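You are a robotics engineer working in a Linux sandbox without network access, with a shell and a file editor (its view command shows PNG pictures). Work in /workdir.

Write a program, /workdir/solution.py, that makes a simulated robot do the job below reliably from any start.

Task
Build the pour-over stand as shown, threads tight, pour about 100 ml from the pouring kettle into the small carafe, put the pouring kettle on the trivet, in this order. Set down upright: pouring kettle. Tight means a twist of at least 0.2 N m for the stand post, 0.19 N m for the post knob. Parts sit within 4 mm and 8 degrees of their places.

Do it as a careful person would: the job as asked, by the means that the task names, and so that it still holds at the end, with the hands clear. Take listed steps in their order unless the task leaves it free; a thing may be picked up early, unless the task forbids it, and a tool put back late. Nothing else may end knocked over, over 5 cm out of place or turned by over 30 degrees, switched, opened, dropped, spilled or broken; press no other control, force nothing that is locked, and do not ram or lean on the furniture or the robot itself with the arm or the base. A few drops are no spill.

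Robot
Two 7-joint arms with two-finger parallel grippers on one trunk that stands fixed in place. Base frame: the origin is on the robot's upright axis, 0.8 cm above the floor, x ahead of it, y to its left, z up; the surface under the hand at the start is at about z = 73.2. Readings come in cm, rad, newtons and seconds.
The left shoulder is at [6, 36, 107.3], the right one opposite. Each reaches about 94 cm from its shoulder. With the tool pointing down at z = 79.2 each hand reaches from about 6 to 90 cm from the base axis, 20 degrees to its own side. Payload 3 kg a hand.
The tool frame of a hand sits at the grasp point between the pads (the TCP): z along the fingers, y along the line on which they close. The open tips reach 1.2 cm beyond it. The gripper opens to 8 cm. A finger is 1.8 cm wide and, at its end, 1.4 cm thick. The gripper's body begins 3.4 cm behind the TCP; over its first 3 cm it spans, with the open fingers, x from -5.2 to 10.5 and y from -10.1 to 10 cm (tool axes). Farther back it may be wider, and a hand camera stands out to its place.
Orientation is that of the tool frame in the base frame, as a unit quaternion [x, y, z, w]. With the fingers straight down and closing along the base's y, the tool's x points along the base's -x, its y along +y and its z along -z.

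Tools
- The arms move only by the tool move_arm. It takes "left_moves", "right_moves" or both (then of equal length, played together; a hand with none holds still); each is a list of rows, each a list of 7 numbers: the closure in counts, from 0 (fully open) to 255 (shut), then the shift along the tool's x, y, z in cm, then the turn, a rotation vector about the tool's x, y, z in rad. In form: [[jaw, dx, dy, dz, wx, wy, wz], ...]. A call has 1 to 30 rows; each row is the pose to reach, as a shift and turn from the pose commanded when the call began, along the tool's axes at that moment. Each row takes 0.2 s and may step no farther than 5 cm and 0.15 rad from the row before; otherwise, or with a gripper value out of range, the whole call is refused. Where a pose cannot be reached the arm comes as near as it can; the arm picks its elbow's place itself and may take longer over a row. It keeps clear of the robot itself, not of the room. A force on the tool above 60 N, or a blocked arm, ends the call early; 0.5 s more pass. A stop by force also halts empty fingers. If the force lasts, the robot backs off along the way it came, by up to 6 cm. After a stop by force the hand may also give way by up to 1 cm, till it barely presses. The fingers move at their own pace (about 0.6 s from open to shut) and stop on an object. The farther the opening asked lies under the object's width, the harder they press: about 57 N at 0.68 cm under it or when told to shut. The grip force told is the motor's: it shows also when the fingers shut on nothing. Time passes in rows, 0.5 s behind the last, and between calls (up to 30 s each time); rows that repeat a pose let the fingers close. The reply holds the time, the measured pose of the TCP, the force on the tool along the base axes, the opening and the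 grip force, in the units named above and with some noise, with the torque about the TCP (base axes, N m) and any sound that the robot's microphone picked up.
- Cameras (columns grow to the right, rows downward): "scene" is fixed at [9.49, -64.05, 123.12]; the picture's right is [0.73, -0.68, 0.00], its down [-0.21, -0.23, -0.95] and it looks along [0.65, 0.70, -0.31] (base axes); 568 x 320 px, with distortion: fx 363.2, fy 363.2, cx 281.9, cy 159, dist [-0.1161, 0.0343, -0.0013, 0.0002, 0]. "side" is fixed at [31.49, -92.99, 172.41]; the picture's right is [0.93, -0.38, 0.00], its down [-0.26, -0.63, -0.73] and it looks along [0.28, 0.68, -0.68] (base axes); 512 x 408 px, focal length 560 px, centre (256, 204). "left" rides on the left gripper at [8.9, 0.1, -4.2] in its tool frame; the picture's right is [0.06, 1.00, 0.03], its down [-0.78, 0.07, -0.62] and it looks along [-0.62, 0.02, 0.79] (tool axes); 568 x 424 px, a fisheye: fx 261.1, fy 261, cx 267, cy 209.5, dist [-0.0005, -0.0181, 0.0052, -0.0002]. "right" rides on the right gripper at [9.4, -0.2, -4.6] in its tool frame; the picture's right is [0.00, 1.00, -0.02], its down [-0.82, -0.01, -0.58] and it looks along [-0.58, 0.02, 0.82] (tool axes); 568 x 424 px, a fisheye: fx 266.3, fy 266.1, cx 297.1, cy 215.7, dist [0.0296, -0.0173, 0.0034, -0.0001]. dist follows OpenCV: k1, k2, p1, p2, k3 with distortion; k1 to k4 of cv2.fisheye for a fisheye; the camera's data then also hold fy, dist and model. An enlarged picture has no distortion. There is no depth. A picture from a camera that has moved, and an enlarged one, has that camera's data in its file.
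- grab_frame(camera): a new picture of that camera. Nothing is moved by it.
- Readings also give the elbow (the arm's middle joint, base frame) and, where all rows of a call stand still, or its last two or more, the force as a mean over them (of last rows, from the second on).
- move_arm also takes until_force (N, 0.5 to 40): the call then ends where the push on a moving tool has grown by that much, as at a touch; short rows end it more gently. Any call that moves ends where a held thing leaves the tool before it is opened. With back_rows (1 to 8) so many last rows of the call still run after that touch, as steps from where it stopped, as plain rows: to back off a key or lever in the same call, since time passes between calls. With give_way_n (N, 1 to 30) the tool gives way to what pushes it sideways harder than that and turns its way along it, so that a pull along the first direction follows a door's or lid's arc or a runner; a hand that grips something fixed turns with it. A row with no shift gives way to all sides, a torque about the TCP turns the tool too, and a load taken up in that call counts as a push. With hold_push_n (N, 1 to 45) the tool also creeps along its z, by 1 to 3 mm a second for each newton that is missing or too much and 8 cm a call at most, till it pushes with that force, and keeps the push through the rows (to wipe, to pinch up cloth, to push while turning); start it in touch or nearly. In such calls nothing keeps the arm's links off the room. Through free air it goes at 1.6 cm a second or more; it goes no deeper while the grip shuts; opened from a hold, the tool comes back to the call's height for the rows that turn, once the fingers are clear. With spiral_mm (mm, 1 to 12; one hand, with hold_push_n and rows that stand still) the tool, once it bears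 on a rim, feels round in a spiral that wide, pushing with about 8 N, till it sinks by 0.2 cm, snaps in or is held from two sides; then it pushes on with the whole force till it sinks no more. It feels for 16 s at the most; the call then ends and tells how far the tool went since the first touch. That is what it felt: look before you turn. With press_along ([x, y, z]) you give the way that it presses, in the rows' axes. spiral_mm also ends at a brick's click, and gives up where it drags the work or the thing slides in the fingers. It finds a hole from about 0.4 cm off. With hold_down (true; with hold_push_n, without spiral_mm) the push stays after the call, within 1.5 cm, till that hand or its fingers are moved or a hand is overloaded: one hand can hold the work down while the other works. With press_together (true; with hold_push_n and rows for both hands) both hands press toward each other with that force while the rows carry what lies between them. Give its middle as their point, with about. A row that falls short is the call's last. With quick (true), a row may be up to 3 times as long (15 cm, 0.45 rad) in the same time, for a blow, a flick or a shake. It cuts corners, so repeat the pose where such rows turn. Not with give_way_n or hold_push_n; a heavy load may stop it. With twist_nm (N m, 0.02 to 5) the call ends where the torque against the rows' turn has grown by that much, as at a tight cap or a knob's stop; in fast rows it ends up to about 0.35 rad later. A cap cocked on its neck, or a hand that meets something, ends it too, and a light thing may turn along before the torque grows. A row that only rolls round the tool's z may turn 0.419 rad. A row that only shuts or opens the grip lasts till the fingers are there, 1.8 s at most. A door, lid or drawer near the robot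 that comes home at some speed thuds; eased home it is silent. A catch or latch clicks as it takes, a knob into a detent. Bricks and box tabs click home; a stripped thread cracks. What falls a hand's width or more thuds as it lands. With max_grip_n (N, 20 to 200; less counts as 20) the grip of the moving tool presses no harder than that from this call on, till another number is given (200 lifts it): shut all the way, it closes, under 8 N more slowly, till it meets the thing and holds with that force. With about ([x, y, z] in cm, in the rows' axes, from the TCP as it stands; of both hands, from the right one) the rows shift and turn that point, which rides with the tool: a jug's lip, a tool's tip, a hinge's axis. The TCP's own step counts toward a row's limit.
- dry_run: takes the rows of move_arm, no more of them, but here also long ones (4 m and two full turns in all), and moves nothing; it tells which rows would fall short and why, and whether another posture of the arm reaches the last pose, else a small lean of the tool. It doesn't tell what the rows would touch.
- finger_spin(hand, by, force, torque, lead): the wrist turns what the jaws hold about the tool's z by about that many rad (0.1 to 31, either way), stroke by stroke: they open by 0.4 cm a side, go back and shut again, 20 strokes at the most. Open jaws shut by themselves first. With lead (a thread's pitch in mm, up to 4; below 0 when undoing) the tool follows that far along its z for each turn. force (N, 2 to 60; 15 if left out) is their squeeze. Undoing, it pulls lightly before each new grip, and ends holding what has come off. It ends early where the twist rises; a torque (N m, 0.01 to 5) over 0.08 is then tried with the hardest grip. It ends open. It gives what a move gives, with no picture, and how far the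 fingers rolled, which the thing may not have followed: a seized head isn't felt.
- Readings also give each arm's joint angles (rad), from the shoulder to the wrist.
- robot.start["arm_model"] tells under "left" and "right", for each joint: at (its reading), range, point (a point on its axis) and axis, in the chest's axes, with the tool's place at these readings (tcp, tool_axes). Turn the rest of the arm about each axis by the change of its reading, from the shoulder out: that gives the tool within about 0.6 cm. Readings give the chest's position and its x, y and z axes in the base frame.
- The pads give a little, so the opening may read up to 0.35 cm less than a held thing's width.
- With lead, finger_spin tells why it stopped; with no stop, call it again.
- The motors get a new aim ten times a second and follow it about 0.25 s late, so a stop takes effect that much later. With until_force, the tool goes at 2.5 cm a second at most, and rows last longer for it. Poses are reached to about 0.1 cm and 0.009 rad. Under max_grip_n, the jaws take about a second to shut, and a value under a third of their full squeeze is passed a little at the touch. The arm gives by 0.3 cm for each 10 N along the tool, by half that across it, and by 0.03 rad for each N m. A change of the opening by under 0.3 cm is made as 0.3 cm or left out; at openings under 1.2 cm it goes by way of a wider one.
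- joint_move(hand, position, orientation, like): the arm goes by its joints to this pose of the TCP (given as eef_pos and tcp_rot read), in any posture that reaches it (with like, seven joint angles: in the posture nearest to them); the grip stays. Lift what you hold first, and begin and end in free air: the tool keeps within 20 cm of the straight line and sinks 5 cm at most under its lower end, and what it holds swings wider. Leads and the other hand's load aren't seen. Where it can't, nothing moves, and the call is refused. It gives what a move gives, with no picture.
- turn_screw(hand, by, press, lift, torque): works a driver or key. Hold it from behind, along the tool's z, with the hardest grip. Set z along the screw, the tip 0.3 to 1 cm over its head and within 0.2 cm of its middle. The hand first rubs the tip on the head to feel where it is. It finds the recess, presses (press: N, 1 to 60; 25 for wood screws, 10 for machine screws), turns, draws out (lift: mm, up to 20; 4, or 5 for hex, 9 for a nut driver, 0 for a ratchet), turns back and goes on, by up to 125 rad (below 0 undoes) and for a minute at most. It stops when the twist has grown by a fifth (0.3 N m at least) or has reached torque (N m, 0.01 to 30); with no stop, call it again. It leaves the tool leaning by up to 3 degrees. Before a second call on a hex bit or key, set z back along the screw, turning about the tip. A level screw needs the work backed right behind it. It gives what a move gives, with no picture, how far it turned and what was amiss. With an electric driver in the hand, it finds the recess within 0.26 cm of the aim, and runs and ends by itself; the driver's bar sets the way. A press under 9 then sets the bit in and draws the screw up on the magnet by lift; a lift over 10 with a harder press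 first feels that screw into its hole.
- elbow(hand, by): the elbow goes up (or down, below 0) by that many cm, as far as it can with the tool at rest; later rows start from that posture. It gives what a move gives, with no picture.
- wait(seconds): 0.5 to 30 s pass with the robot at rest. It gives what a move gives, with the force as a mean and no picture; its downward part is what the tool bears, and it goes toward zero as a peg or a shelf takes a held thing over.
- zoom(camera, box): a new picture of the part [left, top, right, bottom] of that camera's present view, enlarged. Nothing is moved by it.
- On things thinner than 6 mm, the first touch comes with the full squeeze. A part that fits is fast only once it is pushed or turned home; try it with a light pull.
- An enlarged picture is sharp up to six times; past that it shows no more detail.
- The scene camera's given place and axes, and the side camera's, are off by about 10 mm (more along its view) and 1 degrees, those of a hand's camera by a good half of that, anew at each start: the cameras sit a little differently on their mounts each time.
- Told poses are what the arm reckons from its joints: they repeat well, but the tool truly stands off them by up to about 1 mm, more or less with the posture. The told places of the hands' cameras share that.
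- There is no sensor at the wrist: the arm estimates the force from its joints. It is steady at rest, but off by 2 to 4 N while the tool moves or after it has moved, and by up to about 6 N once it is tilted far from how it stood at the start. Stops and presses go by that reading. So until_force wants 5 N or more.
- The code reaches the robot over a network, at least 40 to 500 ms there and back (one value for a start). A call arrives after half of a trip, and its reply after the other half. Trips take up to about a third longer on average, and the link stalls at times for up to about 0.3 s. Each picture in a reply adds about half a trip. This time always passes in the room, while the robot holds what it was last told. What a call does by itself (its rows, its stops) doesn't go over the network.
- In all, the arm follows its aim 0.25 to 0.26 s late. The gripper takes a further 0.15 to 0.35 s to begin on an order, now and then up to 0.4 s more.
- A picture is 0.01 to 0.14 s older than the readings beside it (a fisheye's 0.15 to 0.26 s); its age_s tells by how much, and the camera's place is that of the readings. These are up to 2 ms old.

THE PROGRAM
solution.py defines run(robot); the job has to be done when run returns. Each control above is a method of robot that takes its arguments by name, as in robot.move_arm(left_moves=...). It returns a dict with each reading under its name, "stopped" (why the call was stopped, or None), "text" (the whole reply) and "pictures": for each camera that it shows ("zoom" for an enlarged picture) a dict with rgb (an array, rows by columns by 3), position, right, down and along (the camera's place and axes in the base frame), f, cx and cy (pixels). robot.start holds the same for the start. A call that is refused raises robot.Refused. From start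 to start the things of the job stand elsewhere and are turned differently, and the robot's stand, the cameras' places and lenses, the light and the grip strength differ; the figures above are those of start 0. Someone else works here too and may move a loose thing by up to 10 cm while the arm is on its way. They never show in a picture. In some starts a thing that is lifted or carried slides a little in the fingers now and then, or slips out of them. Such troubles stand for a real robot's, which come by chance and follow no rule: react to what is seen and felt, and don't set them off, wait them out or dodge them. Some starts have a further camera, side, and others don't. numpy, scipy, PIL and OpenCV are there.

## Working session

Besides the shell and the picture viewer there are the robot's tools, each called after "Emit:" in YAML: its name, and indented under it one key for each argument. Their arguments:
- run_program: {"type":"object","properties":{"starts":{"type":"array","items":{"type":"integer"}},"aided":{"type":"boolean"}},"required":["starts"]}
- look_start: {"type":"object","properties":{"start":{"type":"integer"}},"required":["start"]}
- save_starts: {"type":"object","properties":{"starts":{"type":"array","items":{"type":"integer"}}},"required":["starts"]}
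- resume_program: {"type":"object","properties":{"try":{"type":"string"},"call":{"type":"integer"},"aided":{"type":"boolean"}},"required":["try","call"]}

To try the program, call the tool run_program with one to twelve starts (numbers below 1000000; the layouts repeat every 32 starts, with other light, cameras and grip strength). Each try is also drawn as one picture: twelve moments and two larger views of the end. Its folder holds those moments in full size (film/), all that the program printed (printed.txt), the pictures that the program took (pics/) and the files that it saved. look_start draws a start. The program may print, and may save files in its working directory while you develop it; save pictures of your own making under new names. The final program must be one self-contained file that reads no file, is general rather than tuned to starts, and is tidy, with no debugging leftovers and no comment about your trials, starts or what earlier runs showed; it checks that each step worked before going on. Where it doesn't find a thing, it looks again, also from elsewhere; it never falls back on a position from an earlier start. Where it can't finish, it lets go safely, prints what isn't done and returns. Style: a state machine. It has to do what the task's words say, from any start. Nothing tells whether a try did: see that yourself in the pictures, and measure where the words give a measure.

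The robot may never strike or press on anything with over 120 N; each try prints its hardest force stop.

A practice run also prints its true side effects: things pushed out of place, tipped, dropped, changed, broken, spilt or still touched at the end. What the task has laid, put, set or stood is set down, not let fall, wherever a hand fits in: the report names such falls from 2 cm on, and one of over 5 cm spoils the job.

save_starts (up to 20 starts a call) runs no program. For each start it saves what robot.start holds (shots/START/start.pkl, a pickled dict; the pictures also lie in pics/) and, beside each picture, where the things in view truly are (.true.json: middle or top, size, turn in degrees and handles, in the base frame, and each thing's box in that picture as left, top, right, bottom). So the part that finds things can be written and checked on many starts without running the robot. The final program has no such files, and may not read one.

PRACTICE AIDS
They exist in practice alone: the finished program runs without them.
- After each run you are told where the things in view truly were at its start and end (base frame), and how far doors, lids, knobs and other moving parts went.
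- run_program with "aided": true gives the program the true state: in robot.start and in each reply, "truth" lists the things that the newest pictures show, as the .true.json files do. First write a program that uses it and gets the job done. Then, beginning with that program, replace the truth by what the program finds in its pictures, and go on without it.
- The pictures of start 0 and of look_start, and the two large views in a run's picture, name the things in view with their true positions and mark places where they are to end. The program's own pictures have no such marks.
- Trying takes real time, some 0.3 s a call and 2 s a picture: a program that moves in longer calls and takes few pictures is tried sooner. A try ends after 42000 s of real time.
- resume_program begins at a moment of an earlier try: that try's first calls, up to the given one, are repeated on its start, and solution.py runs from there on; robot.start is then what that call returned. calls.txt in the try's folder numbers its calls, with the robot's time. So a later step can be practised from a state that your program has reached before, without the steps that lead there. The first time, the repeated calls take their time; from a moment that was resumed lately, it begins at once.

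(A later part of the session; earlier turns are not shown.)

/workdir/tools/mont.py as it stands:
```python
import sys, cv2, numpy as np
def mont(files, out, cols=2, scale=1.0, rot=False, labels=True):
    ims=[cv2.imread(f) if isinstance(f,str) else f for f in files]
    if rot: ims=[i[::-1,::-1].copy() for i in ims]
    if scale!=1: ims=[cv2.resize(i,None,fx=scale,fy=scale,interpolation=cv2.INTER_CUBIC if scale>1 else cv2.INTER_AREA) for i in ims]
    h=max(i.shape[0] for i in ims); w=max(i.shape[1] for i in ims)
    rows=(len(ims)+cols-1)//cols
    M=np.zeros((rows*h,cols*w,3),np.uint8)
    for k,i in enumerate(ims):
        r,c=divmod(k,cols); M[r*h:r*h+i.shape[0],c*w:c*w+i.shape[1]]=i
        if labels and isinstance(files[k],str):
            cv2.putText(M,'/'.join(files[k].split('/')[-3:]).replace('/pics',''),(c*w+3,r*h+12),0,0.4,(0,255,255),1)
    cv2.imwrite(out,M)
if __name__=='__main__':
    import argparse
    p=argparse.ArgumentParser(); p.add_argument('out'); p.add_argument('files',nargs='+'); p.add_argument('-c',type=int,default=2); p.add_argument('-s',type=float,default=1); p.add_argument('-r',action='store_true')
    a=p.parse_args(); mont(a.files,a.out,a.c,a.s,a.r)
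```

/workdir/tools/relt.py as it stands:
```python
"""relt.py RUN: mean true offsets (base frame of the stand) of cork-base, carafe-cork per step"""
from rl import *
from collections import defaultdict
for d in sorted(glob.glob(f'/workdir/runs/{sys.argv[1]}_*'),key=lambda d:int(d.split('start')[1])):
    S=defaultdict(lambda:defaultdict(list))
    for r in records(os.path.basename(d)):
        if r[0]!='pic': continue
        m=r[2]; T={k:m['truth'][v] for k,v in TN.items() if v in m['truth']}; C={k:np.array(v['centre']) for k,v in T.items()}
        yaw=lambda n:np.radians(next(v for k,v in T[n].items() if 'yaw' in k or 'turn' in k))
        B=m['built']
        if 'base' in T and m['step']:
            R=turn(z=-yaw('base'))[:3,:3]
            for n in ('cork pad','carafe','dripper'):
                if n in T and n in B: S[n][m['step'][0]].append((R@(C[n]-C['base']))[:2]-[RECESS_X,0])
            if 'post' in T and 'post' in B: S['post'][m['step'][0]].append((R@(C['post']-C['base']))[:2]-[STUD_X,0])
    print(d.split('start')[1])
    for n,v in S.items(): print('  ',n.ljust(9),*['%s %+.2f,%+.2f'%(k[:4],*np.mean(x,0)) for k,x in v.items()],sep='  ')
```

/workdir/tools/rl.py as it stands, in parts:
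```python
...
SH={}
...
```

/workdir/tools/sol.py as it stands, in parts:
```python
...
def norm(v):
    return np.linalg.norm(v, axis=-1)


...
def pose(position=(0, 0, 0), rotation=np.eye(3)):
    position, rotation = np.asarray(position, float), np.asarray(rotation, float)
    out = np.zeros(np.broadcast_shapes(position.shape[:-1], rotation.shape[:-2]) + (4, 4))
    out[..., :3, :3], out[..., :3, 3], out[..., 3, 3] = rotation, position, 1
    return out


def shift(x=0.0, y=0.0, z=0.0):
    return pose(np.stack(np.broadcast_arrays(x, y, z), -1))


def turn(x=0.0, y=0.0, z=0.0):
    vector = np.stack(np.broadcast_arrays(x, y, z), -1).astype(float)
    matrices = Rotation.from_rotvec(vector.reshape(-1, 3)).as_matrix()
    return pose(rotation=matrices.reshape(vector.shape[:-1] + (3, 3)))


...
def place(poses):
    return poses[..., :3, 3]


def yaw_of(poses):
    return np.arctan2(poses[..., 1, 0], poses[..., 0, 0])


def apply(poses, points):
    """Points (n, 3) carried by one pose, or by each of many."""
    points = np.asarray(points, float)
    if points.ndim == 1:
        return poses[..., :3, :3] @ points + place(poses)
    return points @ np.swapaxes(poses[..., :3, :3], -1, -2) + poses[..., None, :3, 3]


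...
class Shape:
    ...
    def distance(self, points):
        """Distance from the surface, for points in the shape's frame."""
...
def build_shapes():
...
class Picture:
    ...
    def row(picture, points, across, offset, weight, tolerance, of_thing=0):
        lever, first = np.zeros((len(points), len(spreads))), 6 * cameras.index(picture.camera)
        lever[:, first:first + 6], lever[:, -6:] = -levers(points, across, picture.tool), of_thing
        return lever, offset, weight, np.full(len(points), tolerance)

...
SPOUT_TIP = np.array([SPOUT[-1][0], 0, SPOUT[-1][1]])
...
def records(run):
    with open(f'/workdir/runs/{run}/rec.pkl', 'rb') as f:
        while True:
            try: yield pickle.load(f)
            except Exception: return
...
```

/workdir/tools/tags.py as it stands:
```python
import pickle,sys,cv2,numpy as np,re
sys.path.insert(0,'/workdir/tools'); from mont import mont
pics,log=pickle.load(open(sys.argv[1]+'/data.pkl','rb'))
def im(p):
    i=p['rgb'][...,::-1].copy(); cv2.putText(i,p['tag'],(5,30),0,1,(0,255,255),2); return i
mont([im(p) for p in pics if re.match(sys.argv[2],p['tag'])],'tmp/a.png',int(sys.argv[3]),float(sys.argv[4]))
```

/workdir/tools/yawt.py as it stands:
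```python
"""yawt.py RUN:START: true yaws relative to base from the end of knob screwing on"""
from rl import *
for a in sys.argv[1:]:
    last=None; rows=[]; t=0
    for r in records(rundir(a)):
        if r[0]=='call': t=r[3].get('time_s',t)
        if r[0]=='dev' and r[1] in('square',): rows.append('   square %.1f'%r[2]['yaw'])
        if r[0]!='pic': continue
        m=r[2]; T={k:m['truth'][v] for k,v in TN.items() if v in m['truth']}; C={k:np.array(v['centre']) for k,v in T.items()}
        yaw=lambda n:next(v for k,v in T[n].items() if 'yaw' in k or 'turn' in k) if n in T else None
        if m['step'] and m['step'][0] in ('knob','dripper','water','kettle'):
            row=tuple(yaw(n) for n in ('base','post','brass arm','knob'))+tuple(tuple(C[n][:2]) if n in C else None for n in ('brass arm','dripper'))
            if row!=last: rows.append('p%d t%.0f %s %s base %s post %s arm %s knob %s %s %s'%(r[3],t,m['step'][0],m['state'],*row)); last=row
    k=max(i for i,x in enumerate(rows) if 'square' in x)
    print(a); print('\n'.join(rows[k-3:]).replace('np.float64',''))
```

```bash
cd /workdir; for s in 1 12; do echo == $s; awk '/^PLAN \[.dripper/,0' runs/050_start$s/log.txt | cut -c1-170 | head -60; done
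```

```text
== 1
PLAN ['dripper'] left  call 325 t 578.0 cpu 43 cost 2.5
PICK ['dripper'] left  call 325 t 578.0 cpu 44 cost 1.7
    measure p102 dripper by=[ 0.05 -0.05  0.  ] like=1.28 err=[ 0.05  0.01 -0.19]
    measure p103 dripper by=[ 0.08 -0.05  0.  ] like=1.16 err=[ 0.13 -0.04 -0.19]
LIFT ['dripper'] left  call 338 t 599.7 cpu 45 cost 1.7
    hold p104 dripper by=[-0.01  0.   -0.06] rot=[-0.07 -0.98  0.05] like=1.21 err=[ 0.09 -0.16 -0.18]
CARRY ['dripper'] left  call 340 t 602.1 cpu 45 cost 1.7
AIM ['dripper'] left  call 343 t 608.4 cpu 45 cost 0.9
    hold p105 dripper by=[-0.01 -0.   -0.07] rot=[-0.    0.87  0.5 ] like=1.38 err=[ 0.14 -0.02 -0.07]
    measure p107 base by=[ 0.04  0.05 -0.  ] like=1.52 err=[-0.02  0.05 -0.1 ]
    measure p107 brass arm by=[-0.03 -0.2  -0.  ] like=1.36 err=[-0.07  0.03  0.  ]
    hold p108 dripper by=[-0. -0. -0.] rot=[-0.02  0.02  0.07] like=1.41 err=[ 0.2  -0.06 -0.08]
    aim p108 miss=[-0.01  0.06]
SEAT ['dripper'] left  call 348 t 611.7 cpu 46 cost 0.9
    hold p109 dripper by=[ 0.   -0.   -0.02] rot=[-0.1  -0.04 -0.1 ] like=1.4 err=[ 0.13  0.02 -0.08]
    seat p109 high=2.11
    spiral p109 high=0.14
RELEASE ['dripper'] left  call 351 t 634.7 cpu 46 cost 0.9
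CHECK ['dripper'] left  call 353 t 640.4 cpu 46 cost 0.9
    measure p110 base by=[ 0.02  0.18 -0.  ] like=1.5 err=[-0.03  0.04 -0.1 ]
    check p110 dripper off=[0.5  0.06 0.04] rot=[ 0.06 -0.42 -0.  ] like=1.48 err=[ 0.1  -0.04 -0.15]
PLAN ['water'] left  call 354 t 640.4 cpu 47 cost 0.9
PICK ['water'] right  call 354 t 640.4 cpu 47 cost 3.2
    measure p112 kettle by=[0.04 0.02 0.  ] like=1.39 err=[-0.07 -0.05 -0.26]
    measure p113 kettle by=[ 0.02  0.01 -0.  ] like=1.43 err=[-0.05 -0.05 -0.26]
LIFT ['water'] right  call 365 t 657.9 cpu 48 cost 3.2
    hold p114 kettle by=[ 0.03 -0.01 -0.09] rot=[0.06 0.08 0.26] like=1.34 err=[-0.13 -0.06 -0.11]
CARRY ['water'] right  call 367 t 659.7 cpu 48 cost 3.2
POUR ['water'] right  call 369 t 671.9 cpu 48 cost 3.2
    measure p115 base by=[ 0.  -0.2  0. ] like=1.36 err=[-0.03 -0.17 -0.1 ]
    hold p118 kettle by=[-0.78 -0.    0.94] rot=[  0.02 -15.93  -0.16] like=1.29 err=[ 0.01 -0.06 -0.16]
    pour p119 tilt=5.73 poured=0.0 ml=179.08 wet=False merit=0.01
    hold p120 kettle by=[ 0.02 -0.   -0.08] rot=[-0.03  0.12  0.31] like=1.33 err=[ 0.   -0.08 -0.06]
    pour p121 tilt=8.02 poured=0.0 ml=176.77 wet=False merit=0.0
    hold p122 kettle by=[ 0.01 -0.   -0.08] rot=[-0.04  0.03  0.31] like=1.35 err=[ 0.04 -0.06 -0.06]
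    pour p123 tilt=10.31 poured=0.0 ml=176.77 wet=False merit=0.0
    hold p124 kettle by=[ 0.01 -0.   -0.08] rot=[-0.05 -0.05  0.32] like=1.36 err=[ 0.08 -0.03  0.05]
    pour p125 tilt=12.61 poured=0.0 ml=149.73 wet=False merit=0.0
    hold p126 kettle by=[-0.   -0.   -0.03] rot=[-0.13 -5.18  0.69] like=1.15 err=[ 0.02 -0.15 -0.1 ]
    pour p127 tilt=14.9 poured=0.0 ml=176.77 wet=False merit=0.0
    hold p128 kettle by=[-0.01 -0.   -0.03] rot=[-0.22  0.2   0.29] like=1.28 err=[-0.05 -0.04  0.01]
    pour p129 tilt=17.19 poured=0.0 ml=149.73 wet=False merit=0.0
    hold p130 kettle by=[-0.   -0.   -0.02] rot=[-0.14  0.41  0.02] like=1.29 err=[-0.01 -0.1  -0.03]
    pour p131 tilt=19.48 poured=0.0 ml=101.01 wet=False merit=0.01
    hold p132 kettle by=[ 0.01 -0.   -0.02] rot=[-0.16  0.67 -0.2 ] like=1.3 err=[ 0.02 -0.06 -0.03]
    pour p133 tilt=21.77 poured=0.0 ml=173.7 wet=False merit=0.0
    hold p134 kettle by=[ 0.01 -0.   -0.02] rot=[-0.17  0.67 -0.09] like=1.31 err=[ 0.03 -0.08  0.03]
    pour p135 tilt=24.06 poured=0.0 ml=12.29 wet=False merit=0.04
    hold p136 kettle by=[ 0.01 -0.   -0.02] rot=[-0.15  0.7  -0.07] like=1.3 err=[-0.08 -0.11  0.04]
    pour p137 tilt=26.36 poured=26.4 ml=177.36 wet=True merit=0.07
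    hold p138 kettle by=[ 0.01 -0.   -0.02] rot=[-0.15  0.58 -0.05] like=1.31 err=[ 0.02 -0.1   0.04]
    pour p139 tilt=26.36 poured=39.75 ml=39.75 wet=True merit=0.71
    hold p140 kettle by=[ 0.01 -0.   -0.02] rot=[-0.15  0.55 -0.08] like=1.31 err=[ 0.02 -0.1   0.04]
    pour p141 tilt=26.36 poured=35.35 ml=35.35 wet=True merit=0.53
    hold p142 kettle by=[ 0.01 -0.   -0.02] rot=[-0.13  0.68 -0.06] like=1.29 err=[ 0.02 -0.09  0.05]
    pour p143 tilt=26.36 poured=34.25 ml=34.25 wet=True merit=0.53
    hold p144 kettle by=[ 0.01 -0.   -0.02] rot=[-0.15  0.7  -0.05] like=1.31 err=[ 0.02 -0.09  0.04]
    pour p145 tilt=28.65 poured=55.21 ml=55.21 wet=True merit=0.72
    hold p146 kettle by=[ 0.01 -0.   -0.02] rot=[-0.14  0.53 -0.05] like=1.32 err=[ 0.04 -0.06  0.03]
    pour p147 tilt=28.65 poured=65.2 ml=65.2 wet=True merit=0.81
== 12
PLAN ['dripper'] left  call 398 t 826.8 cpu 52 cost 3.5
PICK ['dripper'] left  call 398 t 826.8 cpu 53 cost 1.7
    measure p117 dripper by=[ 0.02  0.06 -0.  ] like=1.06 err=[-0.15 -0.04 -0.19]
    measure p118 dripper by=[-0.02 -0.07  0.  ] like=1.04 err=[-0.18 -0.11 -0.19]
LIFT ['dripper'] left  call 412 t 854.3 cpu 54 cost 1.7
    hold p119 dripper by=[-0.01  0.   -0.08] rot=[ 0.13 -1.17  0.14] like=1.32 err=[-0.14 -0.09 -0.13]
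CARRY ['dripper'] left  call 414 t 857.0 cpu 54 cost 1.7
AIM ['dripper'] left  call 417 t 865.6 cpu 55 cost 0.9
    hold p120 dripper by=[ 0.    0.   -0.09] rot=[-0.    1.07 -0.26] like=1.23 err=[ 0.12 -0.07 -0.07]
    measure p122 base by=[ 0.01 -0.17  0.  ] like=1.49 err=[ 0.02 -0.18 -0.2 ]
    measure p122 brass arm by=[-0.18 -0.12  0.  ] like=1.36 err=[-0.03 -0.13 -0.1 ]
    hold p123 dripper by=[-0.  0. -0.] rot=[-0.02  0.02 -0.09] like=1.34 err=[ 0.11 -0.01 -0.09]
    aim p123 miss=[0.   0.03]
SEAT ['dripper'] left  call 422 t 870.2 cpu 56 cost 0.9
    seat p123 high=0.17
RELEASE ['dripper'] left  call 424 t 879.9 cpu 56 cost 0.9
CHECK ['dripper'] left  call 426 t 884.7 cpu 56 cost 0.9
    measure p124 base by=[0.19 0.14 0.  ] like=1.49 err=[ 0.02 -0.16 -0.2 ]
    check p124 dripper off=[-0.11 -0.1   0.02] rot=[0.28 0.01 0.  ] like=1.18 err=[ 0.17 -0.1  -0.17]
PLAN ['water'] left  call 427 t 884.7 cpu 56 cost 0.9
PICK ['water'] right  call 427 t 884.7 cpu 56 cost 3.6
    measure p126 kettle by=[ 0.04  0.31 -0.  ] like=0.89 err=[-0.1   0.2  -0.26]
    measure p127 kettle by=[-0.07 -0.1   0.  ] like=1.03 err=[-0.17  0.1  -0.26]
LIFT ['water'] right  call 439 t 908.9 cpu 57 cost 3.6
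    hold p128 kettle by=[-0.01 -0.   -0.13] rot=[ 0.08 -0.26 -0.25] like=1.31 err=[-0.17  0.02 -0.03]
CARRY ['water'] right  call 441 t 911.0 cpu 57 cost 3.6
POUR ['water'] right  call 443 t 921.7 cpu 57 cost 3.6
    measure p129 base by=[ 0.23 -0.3   0.  ] like=1.33 err=[ 0.25 -0.46 -0.2 ]
    hold p131 kettle by=[-0.   -0.   -0.03] rot=[-0.01  0.09  0.03] like=1.3 err=[-0.2  -0.06 -0.05]
    pour p132 tilt=5.73 poured=0.0 ml=179.08 wet=False merit=0.0
    hold p133 kettle by=[ 0.    0.   -0.03] rot=[-0.01  0.09  0.04] like=1.31 err=[-0.13 -0.04 -0.04]
    pour p134 tilt=8.02 poured=0.0 ml=181.8 wet=False merit=0.0
    hold p135 kettle by=[ 0.   -0.   -0.03] rot=[-0.    0.12  0.  ] like=1.32 err=[-0.14 -0.   -0.04]
    pour p136 tilt=10.31 poured=0.0 ml=140.85 wet=False merit=0.0
    hold p137 kettle by=[ 0.   -0.   -0.03] rot=[ 0.02  0.16 -0.  ] like=1.33 err=[-0.21 -0.02  0.02]
    pour p138 tilt=12.61 poured=0.0 ml=138.06 wet=False merit=0.01
    hold p139 kettle by=[-0.   -0.   -0.03] rot=[0.01 0.1  0.03] like=1.32 err=[-0.15 -0.    0.03]
    pour p140 tilt=14.9 poured=0.0 ml=102.14 wet=False merit=0.01
    hold p141 kettle by=[ 0.   -0.   -0.02] rot=[-0.    0.07  0.01] like=1.34 err=[-0.17 -0.05  0.02]
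    pour p142 tilt=17.19 poured=0.0 ml=141.77 wet=False merit=0.0
    hold p143 kettle by=[ 0.   -0.   -0.02] rot=[-0.01  0.07  0.04] like=1.38 err=[-0.19 -0.08  0.03]
    pour p144 tilt=19.48 poured=0.0 ml=167.69 wet=False merit=0.0
    hold p145 kettle by=[ 0.   -0.   -0.02] rot=[-0.01  0.11 -0.01] like=1.39 err=[-0.11 -0.04  0.07]
    pour p146 tilt=21.77 poured=26.4 ml=12.29 wet=True merit=0.13
    hold p147 kettle by=[ 0.   -0.   -0.02] rot=[-0.01  0.04 -0.03] like=1.37 err=[-0.13  0.    0.04]
    pour p148 tilt=21.77 poured=26.4 ml=12.29 wet=True merit=0.12
    hold p149 kettle by=[ 0.   -0.   -0.02] rot=[-0.01  0.09 -0.05] like=1.37 err=[-0.13  0.01  0.04]
    pour p150 tilt=21.77 poured=26.4 ml=12.29 wet=True merit=0.11
    hold p151 kettle by=[ 0.   -0.   -0.02] rot=[ 0.    0.09 -0.03] like=1.34 err=[-0.13  0.    0.04]
    pour p152 tilt=21.77 poured=26.4 ml=12.29 wet=True merit=0.1
    hold p153 kettle by=[ 0.   -0.   -0.02] rot=[-0.    0.06 -0.03] like=1.37 err=[-0.13  0.    0.04]
    pour p154 tilt=24.06 poured=29.86 ml=29.86 wet=True merit=0.32
    hold p155 kettle by=[-0.   -0.   -0.02] rot=[0.01 0.11 0.03] like=1.38 err=[-0.18 -0.07  0.05]
    pour p156 tilt=24.06 poured=41.95 ml=41.95 wet=True merit=0.87
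    hold p157 kettle by=[-0.   -0.   -0.02] rot=[-0.    0.11 -0.  ] like=1.39 err=[-0.19 -0.07  0.04]
    pour p158 tilt=24.06 poured=41.95 ml=41.95 wet=True merit=0.86
    hold p159 kettle by=[-0.   -0.   -0.02] rot=[-0.01  0.11 -0.  ] like=1.39 err=[-0.17 -0.08  0.05]
    pour p160 tilt=24.06 poured=41.95 ml=41.95 wet=True merit=0.87
    hold p161 kettle by=[-0.   -0.   -0.01] rot=[-0.01  0.1  -0.01] like=1.39 err=[-0.17 -0.08  0.05]
    pour p162 tilt=26.36 poured=60.75 ml=60.75 wet=True merit=0.81
```

```bash
cd /workdir && cat src/g_planner.py
```

```text
from f_scene import *


# ---------------------------------------------------------------- planning

BACK_OFF, LIFT, CARRY_HEIGHT, MOST_TILT = 7.0, 4.0, 24.5, np.radians(44)
HARD = 5.0
SPOUT_TIP = np.array([SPOUT[-1][0], 0, SPOUT[-1][1]])


def strain(clearance, slack):
    """The cost of working with this much room (cm) and joint slack (rad); infinite where there is too little."""
    clearance, slack = np.minimum(clearance, 3) - 0.15, np.minimum(slack, 0.6) - 0.03
    return np.where((clearance > 0) & (slack > 0), 1 / (abs(clearance) + 0.1) + 0.25 / (abs(slack) + 0.02), np.inf)


def rise_over(name):
    """How high above its seat a thing is brought before it is set in."""
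    return PARTS[name].thread + PARTS[name].entry + 3.2


class Errand(NamedTuple):
    """Which hand takes which thing and how; stops are the poses in which it may be put down, if not at its seat."""
    cost: float
    name: str
    hand: Hand
    grasp: np.ndarray
    width: float
    posture: np.ndarray
    stops: np.ndarray


class Planner:
    """Chooses grasps, postures, viewpoints and ways that keep clear of everything."""

    def __init__(self, scene, hands, coming=()):
        self.scene, self.hands, self.coming = scene, hands, coming
        self.shunned, self.chance = [], np.random.default_rng(0)

    def within(self, scene):
        return Planner(scene, self.hands)

    def other(self, hand):
        return self.hands[hand is self.hands[0]]

    def hand_room(self, tools, gap, but=()):
        """The hand's clearance at these poses; the finger tips may come close to the table."""
        balls = hand_balls(gap)
        height = tools[:, 2, :3] @ balls[:, :3].T + tools[:, 2, 3:] - balls[:, 3] - self.scene.table
        height[:, :-len(PALM)] += 1.5 * (height[:, :-len(PALM)] > 0.2)
        room = height.min(1)
        above = np.flatnonzero(room > 0)
        for some in np.split(above, range(200, len(above), 200)):
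            room[some] = np.minimum(room[some], self.scene.clearance(apply(tools[some], balls[:, :3]), balls[:, 3], but))
        return room

    def load_room(self, name, poses, but=()):
        hull = self.scene.shapes[name].hull
        points = apply(poses, hull[thin_out(hull, 1.6)])
        return np.minimum(points[..., 2].min(1) - self.scene.table, self.scene.clearance(points, 0.3, [name, *but]))

    def other_room(self, hand, middles, radii):
        """For each set of balls, the distance from the other arm and what it holds, now and in its coming postures."""
        other = self.other(hand)
        postures = np.array([other.q, *self.coming])
        theirs, sizes = other.chain.bulk(postures)
        if other.held:
            hull = self.scene.shapes[other.held].hull
            load = apply(other.chain.forward(postures)[0] @ other.hold, hull[thin_out(hull, 6)])
            theirs, sizes = np.concatenate([theirs, load], 1), np.r_[sizes, np.ones(load.shape[1])]
        return np.min([(norm(middles[:, :, None] - balls) - radii[:, None] - sizes).min((1, 2)) for balls in theirs], 0)

    def arm_room(self, hand, q, alone=False):
        """The arm's clearance from the room, from the robot's body and, unless it is alone, from the other arm."""
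        middles, radii = hand.chain.bulk(q)
        arm, size = middles[:, :len(FOREARM) + 3], radii[:len(FOREARM) + 3] + 0.5
        room = np.min([self.scene.clearance(arm, size), (arm[..., 2] - size).min(1) - self.scene.table,
                       (box_distance(middles[:, 2:], [-20, -44, 0], [15, 44, 118]) - radii[2:]).min(1)], 0)
        return room if alone else np.minimum(room, self.other_room(hand, middles, radii) / 2)

    def reach(self, hand, tools, gap, but=(), rise=0.0, back=0.0, alone=True, leeway=0.0):
        """Costs and postures (tools, tries) of being at these poses, with a way up and a way back from each.
        The leeway is how much of the margin round the arm and hand may be used up."""
        legs = [shift(z=up * share) @ tools @ shift(z=-out * share)
                for up, out in ((rise, 0), (0, back)) if up or out for share in (0.4, 1)]
        room = np.full(len(tools), np.inf)
        for leg in [tools, *legs]:
            room[room > 0.15] = np.minimum(room[room > 0.15], self.hand_room(leg[room > 0.15], gap, but) + leeway)
        near = (room > 0.15) & (norm(apply(tools, [0, 0, -21]) - hand.chain.points[0]) < 82)
        cost, postures = np.full((len(tools), 6), np.inf), np.zeros((len(tools), 6, 7))
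        if near.any():
            postures[near], slack = hand.chain.solve(tools[near])
            i, k = np.nonzero(slack > 0.03)
            i, slack = np.flatnonzero(near)[i], slack[i, k]
            if len(i):
                q = postures[i, k]
                arm_room = self.arm_room(hand, q, alone)
                for leg in legs[1::2]:
                    then, its_slack = hand.chain.track(q, leg[i], 5)
                    slack, arm_room = np.minimum(slack, its_slack), np.minimum(arm_room, self.arm_room(hand, then, alone))
                twist = 0.15 * abs(q[:, [2, 4]]).sum(1) + 0.03 * norm(q - hand.q)
                cost[i, k] = strain(np.minimum(room[i], arm_room + leeway), slack) + twist
        return cost, postures

    def dislike(self, name):
        """What each grasp of a thing costs against the best one; infinite where the open hand would touch the thing."""
        part = PARTS[name]
        balls = np.array([hand_balls(opening) for opening in part.openings])
        room = (self.scene.shapes[name].distance(apply(part.grasps, balls[..., :3])) - balls[..., 3]).min(1)
        cost = 1.2 * norm(part.grasps[:, :3, 2] - part.grasps[0, :3, 2])
        if name == "kettle":  # its weight turns the handle between pads that close across the kettle's plane
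            cost = (9 + 12 * len(self.shunned)) * part.grasps[:, 1, 1] ** 2 * part.for_seat
        return np.where(room > -0.2, cost, np.inf)

    def handle(self, hand, name, poses, grasps, placing, leeway=0.0):
        """Costs and postures (grasps, poses, tries) of taking a thing up from these poses, or of setting it down there."""
        part = PARTS[name]
        tools = (poses @ grasps[:, None]).reshape(-1, 4, 4)
        but, rise = ([name, part.parent], rise_over(name)) if placing else ([name], LIFT)
        cost, postures = self.reach(hand, tools, part.openings.max(), but, rise, BACK_OFF, leeway=leeway)
        return cost.reshape(len(grasps), len(poses), 6), postures.reshape(len(grasps), len(poses), 6, 7)

    def pouring(self, yaws, tilt):
        """The kettle's poses at this tilt, with the spout's tip as low over the dripper's middle as it can be."""
        tilted = turn(y=tilt) @ pose(-SPOUT_TIP)
        points = apply(tilted, self.scene.shapes["kettle"].hull)
        height = max(0.9 - points[norm(points[:, :2]) < 5.3, 2].min(), 2.0)
        return pose(place(self.scene.seat("dripper")) + UP * (DRIPPER_TOP + height)) @ turn(z=yaws) @ tilted

    def level_ways(self, hand, postures, starts, grasps, goals, pour, extra=0.0):
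        """The best way to carry the kettle upright from one of the starts to one of the goals, and to pour or let go.
        Gives its cost, the numbers of its start and goal, and the tool's poses up to a place over the goal."""
        s, g, long_way = (v.ravel() for v in np.mgrid[:len(starts), :len(goals), :2])
        swing = wrap(yaw_of(goals[g]) - yaw_of(starts[s]))
        swing -= 2 * np.pi * np.sign(swing) * long_way
        s, g, swing = s[abs(swing) < 4.5], g[abs(swing) < 4.5], swing[abs(swing) < 4.5]
        first = shift(z=np.maximum(self.scene.table + LIFT - starts[s, 2, 3], 0)) @ starts[s] @ grasps[s]
        last = shift(z=0.0 if pour else LIFT) @ goals[g] @ grasps[s]
        high = [shift(z=self.scene.table + CARRY_HEIGHT - (end @ inverse(grasps[s]))[:, 2, 3]) @ end for end in (first, last)]
        high = [pose(unit((hand.chain.points[0] - place(top)) * [1, 1, 0]) * abs(top - end)[:, 2, 3:] * 0.25) @ top
                for top, end in zip(high, (first, last))]
        unturned = pose(place(high[1])) @ turn(z=-swing) @ pose(rotation=high[1][:, :3, :3])
        way = [blend(first, high[0], share) for share in np.linspace(0, 1, 5)]
        for share in np.linspace(0, 1, 13)[1:]:
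            between = blend(high[0], unturned, share)
            way.append(pose(place(between)) @ turn(z=swing * share) @ pose(rotation=between[:, :3, :3]))
        way += [blend(high[1], last, share) for share in np.linspace(0, 1, 5)[1:]]
        if pour:
            tail = [self.pouring(yaw_of(goals[g]), tilt) @ grasps[s] for tilt in np.linspace(0, MOST_TILT, 6)[1:]]
        else:
            tail = [goals[g] @ grasps[s] @ shift(z=-BACK_OFF * share) for share in (0, 0.5, 1)]
        tools = np.stack(way + tail, 1)
        q, slack = np.tile(postures[s, None], (1, tools.shape[1], 1)), np.ones(len(s))
        for k in range(tools.shape[1]):
            live = slack > 0.03
            if live.any():
                q[live, k], now = hand.chain.track(q[live, k - 1], tools[live, k], 3)
                slack[live] = np.minimum(slack[live], now)
        effort = 0.08 * norm(np.diff(q, axis=1)).sum(1) + np.broadcast_to(extra, (len(starts), len(goals)))[s, g]
        hope, best = strain(3, slack) + effort, (np.inf, 0, 0, None)
        for i in np.argsort(hope)[:250]:
            if hope[i] + 0.3 < best[0]:
                loads = tools[i] @ inverse(grasps[s[i]])
                room = min(self.hand_room(tools[i], PARTS["kettle"].openings.max(), ["kettle"]).min(),
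                           self.load_room("kettle", loads[:len(way) - 4 * pour]).min(), self.arm_room(hand, q[i], True).min(),
                           self.load_room("kettle", loads, ["dripper"]).min() if pour else 3)
                if (cost := strain(room, slack[i]) + effort[i]) < best[0]:
                    best = cost, s[i], g[i], tools[i, :len(way)]
        return best

    def goals(self, name, pour):
        """The poses in which a thing may be brought to its place."""
        if pour:
            return self.pouring(np.arange(24) * np.pi / 12, 0.0)
        return shift(z=PARTS[name].thread) @ self.scene.seat(name) @ all_round(1 if name == "brass arm" else 24)

    def taking(self, name):
        """Costs and postures (hands, grasps, turns, tries) of taking a thing up from where it is."""
        poses = self.scene.poses[name] @ all_round(24 if PARTS[name].round else 1)
        cost, postures = map(np.array, zip(*(self.handle(hand, name, poses, PARTS[name].grasps, False) for hand in self.hands)))
        for hand, posture in self.shunned:
            cost[self.hands.index(hand)] += 3.0 * (norm(postures[self.hands.index(hand)] - posture) < 0.6)
        caught = self.load_room(name, shift(z=[2.5, 4, 5.5, 7]) @ poses[0], self.scene.built).min() < 0.3
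        return cost + self.dislike(name)[:, None, None] + HARD * caught, postures

    def setting(self, name, places, final):
        """The costs (hands, grasps, places) of setting a thing down, in the best of each place's turns."""
        usable = PARTS[name].for_seat | (not final)
        cost = np.full((2, len(usable), len(places)), np.inf)
        for its_cost, hand in zip(cost, self.hands):
            tries = self.handle(hand, name, places.reshape(-1, 4, 4), PARTS[name].grasps[usable], final)[0]
            its_cost[usable] = tries.reshape(usable.sum(), *places.shape[:2], 6).min((2, 3))
        return cost

    def transfers(self, name, taking, places, extra, final, pour=False):
        """For each hand, the cheapest errand that brings a thing to one of the places, which have these extra costs."""
        part, at, errands = PARTS[name], self.scene.poses[name], []
        setting = [None] * 2 if name == "kettle" else self.setting(name, places, final)
        for hand, cost, postures, then in zip(self.hands, *taking, setting):
            cost = np.where((part.for_seat | (not final))[:, None, None], cost, np.inf)
            if not np.isfinite(cost).any() or not len(places):
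                continue
            if name == "kettle":
                g, t, k = np.unravel_index(np.argsort(cost, None), cost.shape)
                unlike = np.sort(np.unique(np.c_[g, np.round(postures[g, t, k] / 2)], axis=0, return_index=True)[1])
                g, t, k = (v[unlike][np.isfinite(cost[g, t, k][unlike])][:20] for v in (g, t, k))
                total, i, goal, _ = self.level_ways(hand, postures[g, t, k], np.tile(at, (len(g), 1, 1)), part.grasps[g],
                                                    places[:, 0], pour, cost[g, t, k, None] + extra)
                g, t, k = g[i], t[i], k[i]
            else:
                totals = cost[..., None] + (then + extra)[:, None, None]
                total, (g, t, k, goal) = totals.min(), np.unravel_index(totals.argmin(), totals.shape)
            grasp = all_round(cost.shape[1])[t] @ part.grasps[g]
            errands.append(Errand(total, name, hand, grasp, part.widths[g], postures[g, t, k], None if final else places[goal]))
        return errands

    def errands(self, name, pour=False, aside=False, away_from=None):
        """Ways to bring a thing to its seat, or to a place on the table from where that will be easier."""
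        later, taking = self.within(self.scene.foreseen(name)), self.taking(name)
        goals = later.goals(name, pour)[:, None]
        errands = [] if aside else self.transfers(name, taking, goals, 0.0, True, pour)
        if np.isfinite(taking[0]).any() and all(errand.cost > 8 for errand in errands) and not later.scene.is_seated(name):
            places = self.scene.free_places(name)
            there, finish = later.setting(name, places, False), later.setting(name, goals[::3], True).min(2)
            for _ in range(2):
                onward = (there + (self.dislike(name) + finish)[..., None]).min((0, 1)) + 3
                finish = np.minimum(finish, (there + onward).min(2, initial=np.inf))
            if away_from:
                hull = apply(self.scene.poses[away_from], self.scene.shapes[away_from].hull)
                onward += 20 * ramp(norm(place(places[:, :1]) - hull).min(1), 18, 8) ** 2
            errands += self.transfers(name, taking, places, onward, False)
        return [errand for errand in errands if np.isfinite(errand.cost)]

    def hardship(self, name, scene):
        return self.within(scene).taking(name)[0].min()

    def next_errand(self, name, pour):
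        """What to do next for this thing's step. A thing that the stand would shut in, or one in the way, is set aside first."""
        scene = self.scene
        loose = [other for other in PARTS if other not in scene.built and other != "kettle"]

        def shut_in(other):
            bare = scene.without(*(each for each in loose if each != other))
            then = self.hardship(other, bare.foreseen(other))
            return then > HARD and self.hardship(other, bare) < then - 2

        for wanted in [other for other in loose if other != name and shut_in(other)] + [name]:
            errands, hardship = self.errands(wanted, pour, wanted != name), self.hardship(wanted, scene)
            if hardship > HARD and not scene.is_seated(wanted):
                others = [other for other in loose if other != wanted]
                for group in [*combinations(others, 1), *combinations(others, 2)]:
                    if self.hardship(wanted, scene.without(*group)) < hardship - 2:
                        if asides := sum((self.errands(other, False, True, wanted) for other in group), []):
                            errands = asides
                            break
            if errands:
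                self.last_cost = min(errand.cost for errand in errands)  # DEV
                return min(errands, key=lambda errand: errand.cost)
        raise Trouble(f"no way was found to take the {name}", name)

    def cheapest(self, cost, postures, tools, purpose):
        if not np.isfinite(cost).any():
            raise Trouble(f"no way was found to {purpose}")
        i, k = np.unravel_index(cost.argmin(), cost.shape)
        self.last_cost = cost[i, k]  # DEV
        return tools[i], postures[i, k]

    def detour(self, hand, cost, postures):
        """An extra cost for each possible posture to which the straight way is barred."""
        extra, possible = np.zeros(cost.shape), np.isfinite(cost)
        if possible.any():
            room = [self.arm_room(hand, hand.q + (postures[possible] - hand.q) * share) for share in (0.3, 0.5, 0.7, 0.85)]
            extra[possible] = 2 * ramp(np.min(room, 0), 4, -2)
        return extra

    def viewpoint(self, hand, target, distances, slopes, earlier=(), subject=()):
        """A tool pose and posture from which the camera sees the target freely, away from the earlier eyes."""
        far, slope, bearing, roll = (v.ravel() for v in np.meshgrid(
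            distances, np.radians(slopes), np.arange(18) * np.pi / 9, np.arange(4) * np.pi / 2))
        gaze = slanting(bearing, slope)
        eyes = target - gaze * far[:, None]
        tools = frame(eyes, gaze, UP) @ turn(z=roll) @ turn(y=0.4) @ pose(-place(hand.camera.mount))
        cost, postures = self.reach(hand, tools, 8, alone=False)
        lines = target + (eyes - target)[:, None] * np.linspace(0.15, 0.8, 14)[:, None]
        sight = np.minimum(self.scene.clearance(lines, 0, subject), self.other_room(hand, lines, np.zeros(1)) + 2)
        cost += 3 * ramp(sight, 4.5, 1)[:, None]
        for eye in earlier:
            cost += 2 * ramp(norm(unit(eye - target) + gaze), 0.6, 0)[:, None]
        return self.cheapest(cost + self.detour(hand, cost, postures), postures, tools, "look at the work")

    def level_view(self, hand, yaw):
        """The pose and posture in which a hand watches the carafe while the other one pours."""
        pourer = self.other(hand)
        coming = [pourer.q]
        for tilt in np.linspace(0, MOST_TILT + 0.1, 4)[1:]:
            coming.append(pourer.chain.track(coming[-1][None], self.pouring([yaw], tilt) @ inverse(pourer.hold))[0][0])
        middle = place(self.scene.poses["carafe"]) + 4 * UP
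        return Planner(self.scene, self.hands, coming[2:]).viewpoint(hand, middle, [27, 36], [17, 25], (), self.scene.built[:3])

    def backstop(self, hand):
        """A pose in which shut fingers bar the brass arm's ring from turning, clear of the other hand as it spins."""
        bearing, slope, roll = (np.radians(v.ravel()) for v in np.meshgrid(range(75, 136, 15), [3, 15, 27], range(-90, 91, 30)))
        tools, ahead = frame(0 * UP, slanting(bearing, slope), -UP) @ turn(z=roll), heading(bearing)
        corners = apply(tools, [(x, y, 1.2) for x in (-0.7, 0.7) for y in (-1.3, 1.3)])
        tools = self.scene.seat("brass arm") @ pose(
            [SPAN, 0, 0.3] - ahead * (3.4 + np.sum(corners * ahead[:, None], -1).max(1))[:, None]
            - UP * corners[..., 2].mean(1)[:, None] * 0.5) @ tools
        balls = np.r_[PALM, HAND_BULK[:3]]
        middles = apply(inverse(self.other(hand).tool) @ tools, balls[:, :3])
        swept = (np.maximum(norm(middles[..., :2]) - 11.2, middles[..., 2] + 2.2) - balls[:, 3]).min(1)
        cost, postures = self.reach(hand, tools, 0, ["brass arm"], back=BACK_OFF, alone=False)
        cost += (strain(swept + 1, 1) + abs(bearing - 1.77) + 0.5 * abs(roll))[:, None] + self.detour(hand, cost, postures)
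        return self.cheapest(cost, postures, tools, "steady the brass arm")

    def route(self, hand, goal):
        """Postures that lead to the goal posture by straight moves of the joints, through free air."""
        chain, ends = hand.chain, np.array([hand.q, goal])
        tools = chain.forward(ends)[0]
        inward = unit(([25, 0, 0] + 0.5 * chain.points[0] - place(tools)) * [1, 1, 0])
        nodes = [ends, [(turned, -0.3, 0, 1.8, 0, 1.5, ends[:, 6].mean()) for turned in (-0.5, 0, 0.5)]]
        for offset in (UP + 0.1 * inward, UP + inward, 0.3 * UP + inward, 0.5 * UP - tools[:, :3, 2]):
            q = ends
            for far in (6, 13, 20, 28):
                q, slack = chain.track(q, pose(unit(offset) * far) @ tools, 5)
                nodes.append(q[slack > 0.03])
        nodes.append(np.linspace(*ends, 60) + self.chance.normal(0, 0.4, (60, 7)))
        nodes = np.concatenate(nodes)

        def room(q):
            poses = chain.forward(q)[0]
            least = np.minimum(self.hand_room(poses, hand.gap), self.arm_room(hand, q))
            return np.minimum(least, self.load_room(hand.held, poses @ hand.hold)) if hand.held else least

        def risk(a, b):
            length = abs(a - b) @ [70, 70, 50, 55, 25, 25, 12] + 1e-6
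            q = a + (b - a) * np.linspace(0, 1, int(length / 3) + 3)[:, None]
            if room(q[2::4]).min() < -1:
                return np.inf
            free, low = room(q), ramp(chain.forward(q)[0][:, 2, 3] - self.scene.table, 16, 8)
            if free.min() < min(1.0, free[0] - 0.1, free[-1] - 0.1):
                return np.inf
            return length * np.mean(0.12 * np.maximum(3.5 - free, 0) ** 2 + 0.1 * low)

        nodes = nodes[(room(nodes) > 1.0) & (chain.slack(nodes) > 0.03) | (np.arange(len(nodes)) < 2)]
        cost, known = 1.2 + 2 * norm(nodes[:, None] - nodes), set()
        while True:
            before = csgraph.dijkstra(cost, indices=0, return_predecessors=True)[1]
            if before[1] < 0:
                raise Trouble(f"no free way was found for the {hand.side} arm")
            path = [1]
            while path[0]:
                path.insert(0, before[path[0]])
            unknown = [(a, b) for a, b in zip(path, path[1:]) if (a, b) not in known]
            if not unknown:
                return nodes[path]
            for a, b in unknown:
                cost[a, b] += risk(nodes[a], nodes[b])
                known.add((a, b))
```

```bash
cd /workdir && cat src/b_shapes.py | sed -n 50,136p && cd tools && python rl.py 050:12 138,140,142,144 4 0.7
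```

```text
        edges, faces = zip(*(self._skin(rings, tone) for rings, tone in skins))
        self.edge, self.tangent, self.side_a, self.side_b, self.length = (np.concatenate(v) for v in zip(*edges))
        self.surface, self.normal, self.tone = (np.concatenate(v) for v in zip(*faces))
        self.sharp = np.sum(self.side_a * self.side_b, -1) < 0.77
        self.low, self.high = self.surface.min(0), self.surface.max(0)
        self.middle = (self.low + self.high) / 2
        self.radius = norm(self.surface - self.middle).max()
        self.hull = self.surface[thin_out(self.surface, 1.0)]
        samples = thin_out(self.surface, 5 * fine)
        self.samples = samples[self.tone[samples] > 0]

    def _skin(self, rings, tone):
        ahead = np.roll(rings, -1, 1)
        facing = unit(np.cross(ahead[1:] - rings[:-1], rings[1:] - ahead[:-1]))
        rims = np.concatenate([-facing[:1], facing, -facing[-1:]])
        pairs = ((rings, rings[:-1]), (ahead, rings[1:]), (rims[:-1], np.roll(facing, 1, 1)), (rims[1:], facing))
        start, end, side_a, side_b = (np.concatenate([v.reshape(-1, 3) for v in pair]) for pair in pairs)
        length = norm(end - start)
        count = np.ceil((length - 0.02) / (1.5 * self.fine)).astype(int)
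        i, share = spread(count)
        edges = (start[i] + (end - start)[i] * share[:, None], unit(end - start)[i], side_a[i], side_b[i],
                 length[i] / count[i])
        a, b, c, d = (v.reshape(-1, 3) for v in (rings[:-1], ahead[:-1], rings[1:], ahead[1:]))
        i, share = spread(np.ceil(norm(c - a) / (0.7 * self.fine)).astype(int))
        start, end = a[i] + (c - a)[i] * share[:, None], b[i] + (d - b)[i] * share[:, None]
        j, share = spread(np.ceil(norm(end - start) / (0.7 * self.fine)).astype(int))
        return edges, (start[j] + (end - start)[j] * share[:, None], facing.reshape(-1, 3)[i[j]], np.full(len(j), tone))

    def distance(self, points):
        """Distance from the surface, for points in the shape's frame."""
        pad = np.full(3, 12 * self.fine)
        if self.grid is None:
            free = np.ones(np.ceil((self.high - self.low + 2 * pad) / self.fine).astype(int) + 2, bool)
            free[tuple(np.round((self.surface - self.low + pad) / self.fine).astype(int).T)] = False
            self.grid = (ndimage.distance_transform_edt(free) * self.fine).astype(np.float32)
        near = np.clip(points, self.low - pad, self.high + pad)
        cell = ((near - self.low + pad) / self.fine + 0.5).astype(int)
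        inner = self.grid[cell[..., 0], cell[..., 1], cell[..., 2]]
        return np.maximum(inner, norm(points - np.clip(points, self.low, self.high)))

    def hides(self, points, eye):
        """Which points the shape hides from the eye (all in the shape's frame)."""
        way = unit(eye - points)
        along = np.sum((self.middle - points) * way, -1)
        half = np.sqrt(np.maximum(self.radius ** 2 - norm(points + way * along[:, None] - self.middle) ** 2, 0))
        gone, end = np.maximum(along - half, 0), np.minimum(along + half, norm(eye - points))
        hidden = np.zeros(len(points), bool)
        live = np.flatnonzero(gone < end)
        while len(live):
            gap = self.distance(points[live] + way[live] * gone[live, None])
            hidden[live] = gap < 0.5 * self.fine
            gone[live] += np.maximum(gap - self.fine, 0.4 * self.fine)
            live = live[~hidden[live] & (gone[live] < end[live])]
        return hidden

    def contour(self, eye):
        """The edges in sight from the eye: points, tangents and weights."""
        sight = eye - self.edge
        front_a, front_b = np.sum(self.side_a * sight, -1) > 0, np.sum(self.side_b * sight, -1) > 0
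        i = np.flatnonzero((front_a != front_b) | (self.sharp & front_a))
        outward = unit(self.side_a[i] + self.side_b[i])
        seen = ~self.hides(self.edge[i] + (1.6 * outward + 2 * unit(sight[i])) * self.fine, eye)
        weight = self.length[i] * np.where(front_a[i] != front_b[i], 1.0, 0.4)
        return self.edge[i][seen], self.tangent[i][seen], weight[seen]

    def patches(self, eye):
        """Points of the surface that face the eye, and their tones."""
        i = self.samples[np.sum(self.normal[self.samples] * unit(eye - self.surface[self.samples]), -1) > 0.45]
        i = i[~self.hides(self.surface[i] + 2.5 * self.fine * self.normal[i], eye)]
        return self.surface[i], self.tone[i]


class Wire:
    """A thing known by a few straight edges only."""

    def __init__(self, segments, spacing):
        start, end = np.swapaxes(np.array(segments, float), 0, 1)
        i, share = spread(np.ceil(norm(end - start) / spacing).astype(int))
        self.edges = start[i] + (end - start)[i] * share[:, None], unit(end - start)[i], np.full(len(i), spacing)
        self.hull = self.edges[0]
        self.middle = self.hull.mean(0)

    def contour(self, eye):
        return self.edges

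    def patches(self, eye):
        return np.zeros((0, 3)), np.zeros(0, int)
```

View /workdir/tmp/a.png

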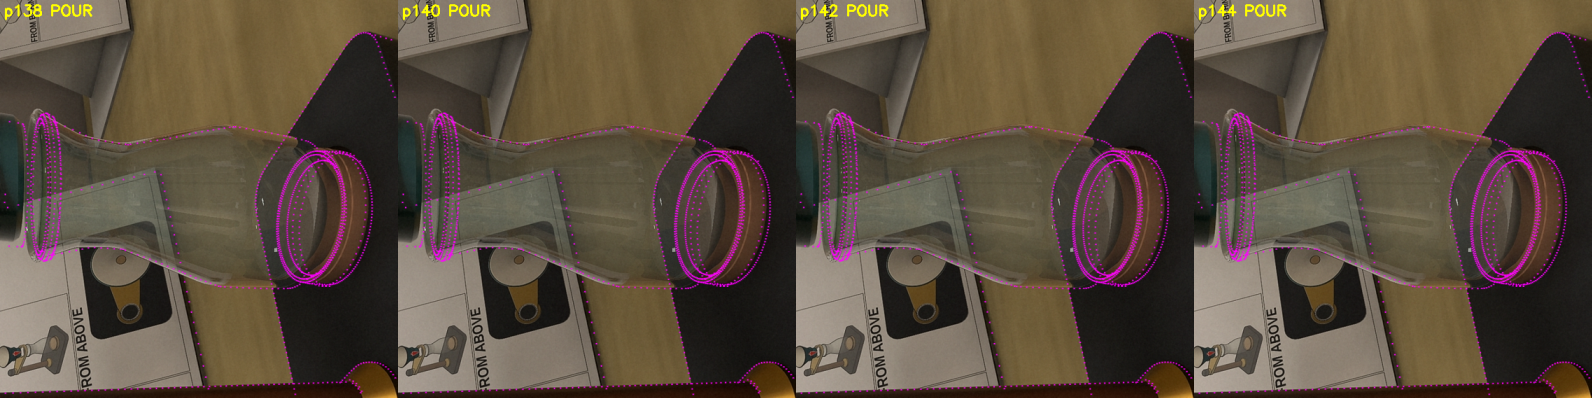

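```bash
cd /workdir/tools && cat > pourgap.py <<'EOF'
"""pourgap.py RUN: least distance of the kettle (as measured) from the true dripper, per tilt"""
from rl import *
for d in sorted(glob.glob(f'/workdir/runs/{sys.argv[1]}_*'),key=lambda d:int(d.split('start')[1])):
    S=SH.setdefault('s',build_shapes()); row=[]; drip=None
    for r in records(os.path.basename(d)):
        if r[0]!='pic': continue
        m=r[2]
        if 'cone dripper' in m['truth']: drip=np.array(m['truth']['cone dripper']['centre'])
        if m['state']=='POUR' and m['held']:
            k=m['tool']@m['hold']; P=apply(k,S['kettle'].surface)-(drip-S['dripper'].middle)
            g=S['dripper'].distance(P); i=g.argmin()
            e=place(m['poses']['dripper'])-(drip-S['dripper'].middle)
            t=round(np.degrees(-np.arcsin(k[2,0])))
            if not row or row[-1][0]!=t: row.append((t,g[i],S['kettle'].surface[i],e,yaw_of(k)))
    print(d.split('start')[1],'err',row[2][3],'yaw %.0f'%np.degrees(row[2][4]),*['%d:%.1f'%r[:2] for r in row],min(row,key=lambda r:r[1])[2])
EOF
python pourgap.py 050
```

```text
0 err [-0.07  0.02  0.01] yaw 30 0:1.1 6:0.6 8:0.8 11:1.0 12:0.3 15:0.3 17:0.2 19:0.1 22:0.3 24:0.3 26:0.3 29:0.5 31:0.5 33:0.7 35:0.7 [7.17 0.26 4.75]
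1 err [-0.37 -0.33 -0.19] yaw 75 0:0.9 6:0.7 8:0.9 10:1.1 13:0.6 15:0.6 17:0.3 20:0.3 22:0.4 24:0.5 26:0.5 29:0.6 31:0.7 32:0.7 [ 7.26 -0.19  5.01]
2 err [ 0.42 -0.01 -0.17] yaw 15 0:0.7 6:0.2 8:0.3 10:0.5 13:0.0 15:0.0 17:0.0 20:0.0 22:0.0 24:0.2 26:0.3 29:0.2 30:0.3 [ 6.71 -0.27  3.24]
4 err [ 0.34  0.04 -0.19] yaw 120 0:1.1 6:0.3 8:0.7 10:0.8 13:0.3 15:0.3 17:0.0 19:0.2 22:0.2 24:0.3 27:0.3 28:0.3 31:0.4 33:0.6 35:0.7 [ 7.19 -0.12  4.61]
7 err [ 0.21  0.23 -0.23] yaw 135 0:0.7 6:0.3 8:0.6 10:0.7 13:0.2 15:0.3 17:0.0 19:0.0 22:0.0 24:0.2 26:0.2 28:0.3 31:0.3 33:0.4 34:0.5 [ 7.21 -0.04  4.6 ]
12 err [ 0.5  -0.31 -0.19] yaw 15 0:0.7 6:0.0 8:0.3 11:0.5 13:0.0 15:0.0 17:0.0 19:0.0 22:0.0 24:0.2 26:0.3 29:0.2 30:0.3 [ 6.11 -0.04  1.91]
14 err [ 0.55  0.04 -0.23] yaw 135 0:1.0 6:0.6 8:0.8 10:0.9 13:0.5 15:0.6 17:0.2 19:0.3 22:0.3 24:0.3 26:0.5 29:0.6 30:0.5 [ 7.26 -0.19  5.01]
15 err [ 0.3  -0.06 -0.25] yaw 45 -1:0.8 6:0.2 8:0.3 10:0.6 12:0.0 15:0.0 17:0.0 19:0.0 22:0.0 24:0.1 26:0.2 29:0.2 31:0.3 33:0.3 36:0.6 [ 6.82 -0.2   3.48]
```

```bash
cd /workdir/tools && python - <<'EOF'
from rl import *
S=build_shapes()
print(len(S['kettle'].surface))
for short in (0,0.5,0.8,1.0):
    row=[]
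    for t in (0,6,12,17,22,26,30,35,40):
        tilted=shift(-short)@turn(y=np.radians(t))@pose(-SPOUT_TIP)
        P=apply(tilted,S['kettle'].surface); out=np.maximum(norm(P[:,:2])-4.7,0); k=out<1.0
        h=(np.sqrt(1.0-out[k]**2)-P[k,2]).max()
        Q=apply(turn(y=np.radians(t))@pose(-SPOUT_TIP),S['kettle'].hull); h0=max(0.9-Q[norm(Q[:,:2])<5.3,2].min(),2)
        row.append('%d: %.1f (%.1f)'%(t,h,h0))
    print(short,*row)
EOF
ls ../runs/050_start12/film; python tags.py 014 'w.*|t.*' 6 0.45
```

```text
41899
0 0: 8.6 (8.6) 6: 7.5 (6.7) 12: 6.2 (4.8) 17: 5.2 (3.2) 22: 4.2 (2.8) 26: 3.6 (2.5) 30: 3.0 (2.1) 35: 2.4 (2.0) 40: 1.8 (2.0)
0.5 0: 8.3 (8.6) 6: 6.9 (6.7) 12: 5.5 (4.8) 17: 4.4 (3.2) 22: 3.6 (2.8) 26: 3.0 (2.5) 30: 2.5 (2.1) 35: 1.9 (2.0) 40: 1.4 (2.0)
0.8 0: 8.0 (8.6) 6: 6.5 (6.7) 12: 4.9 (4.8) 17: 4.0 (3.2) 22: 3.2 (2.8) 26: 2.6 (2.5) 30: 2.2 (2.1) 35: 1.6 (2.0) 40: 1.2 (2.0)
1.0 0: 7.7 (8.6) 6: 6.1 (6.7) 12: 4.6 (4.8) 17: 3.6 (3.2) 22: 2.9 (2.8) 26: 2.4 (2.5) 30: 1.9 (2.1) 35: 1.5 (2.0) 40: 1.2 (2.0)
00_0s.png
01_37s.png
02_73s.png
03_137s.png
04_200s.png
05_283s.png
06_352s.png
07_495s.png
08_689s.png
09_894s.png
10_993s.png
11_1123s.pngTraceback (most recent call last):
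  File "/workdir/tools/tags.py", line 3, in <module>
    pics,log=pickle.load(open(sys.argv[1]+'/data.pkl','rb'))
                         ~~~~^^^^^^^^^^^^^^^^^^^^^^^^^^^^^^
FileNotFoundError: [Errno 2] No such file or directory: '014/data.pkl'
```

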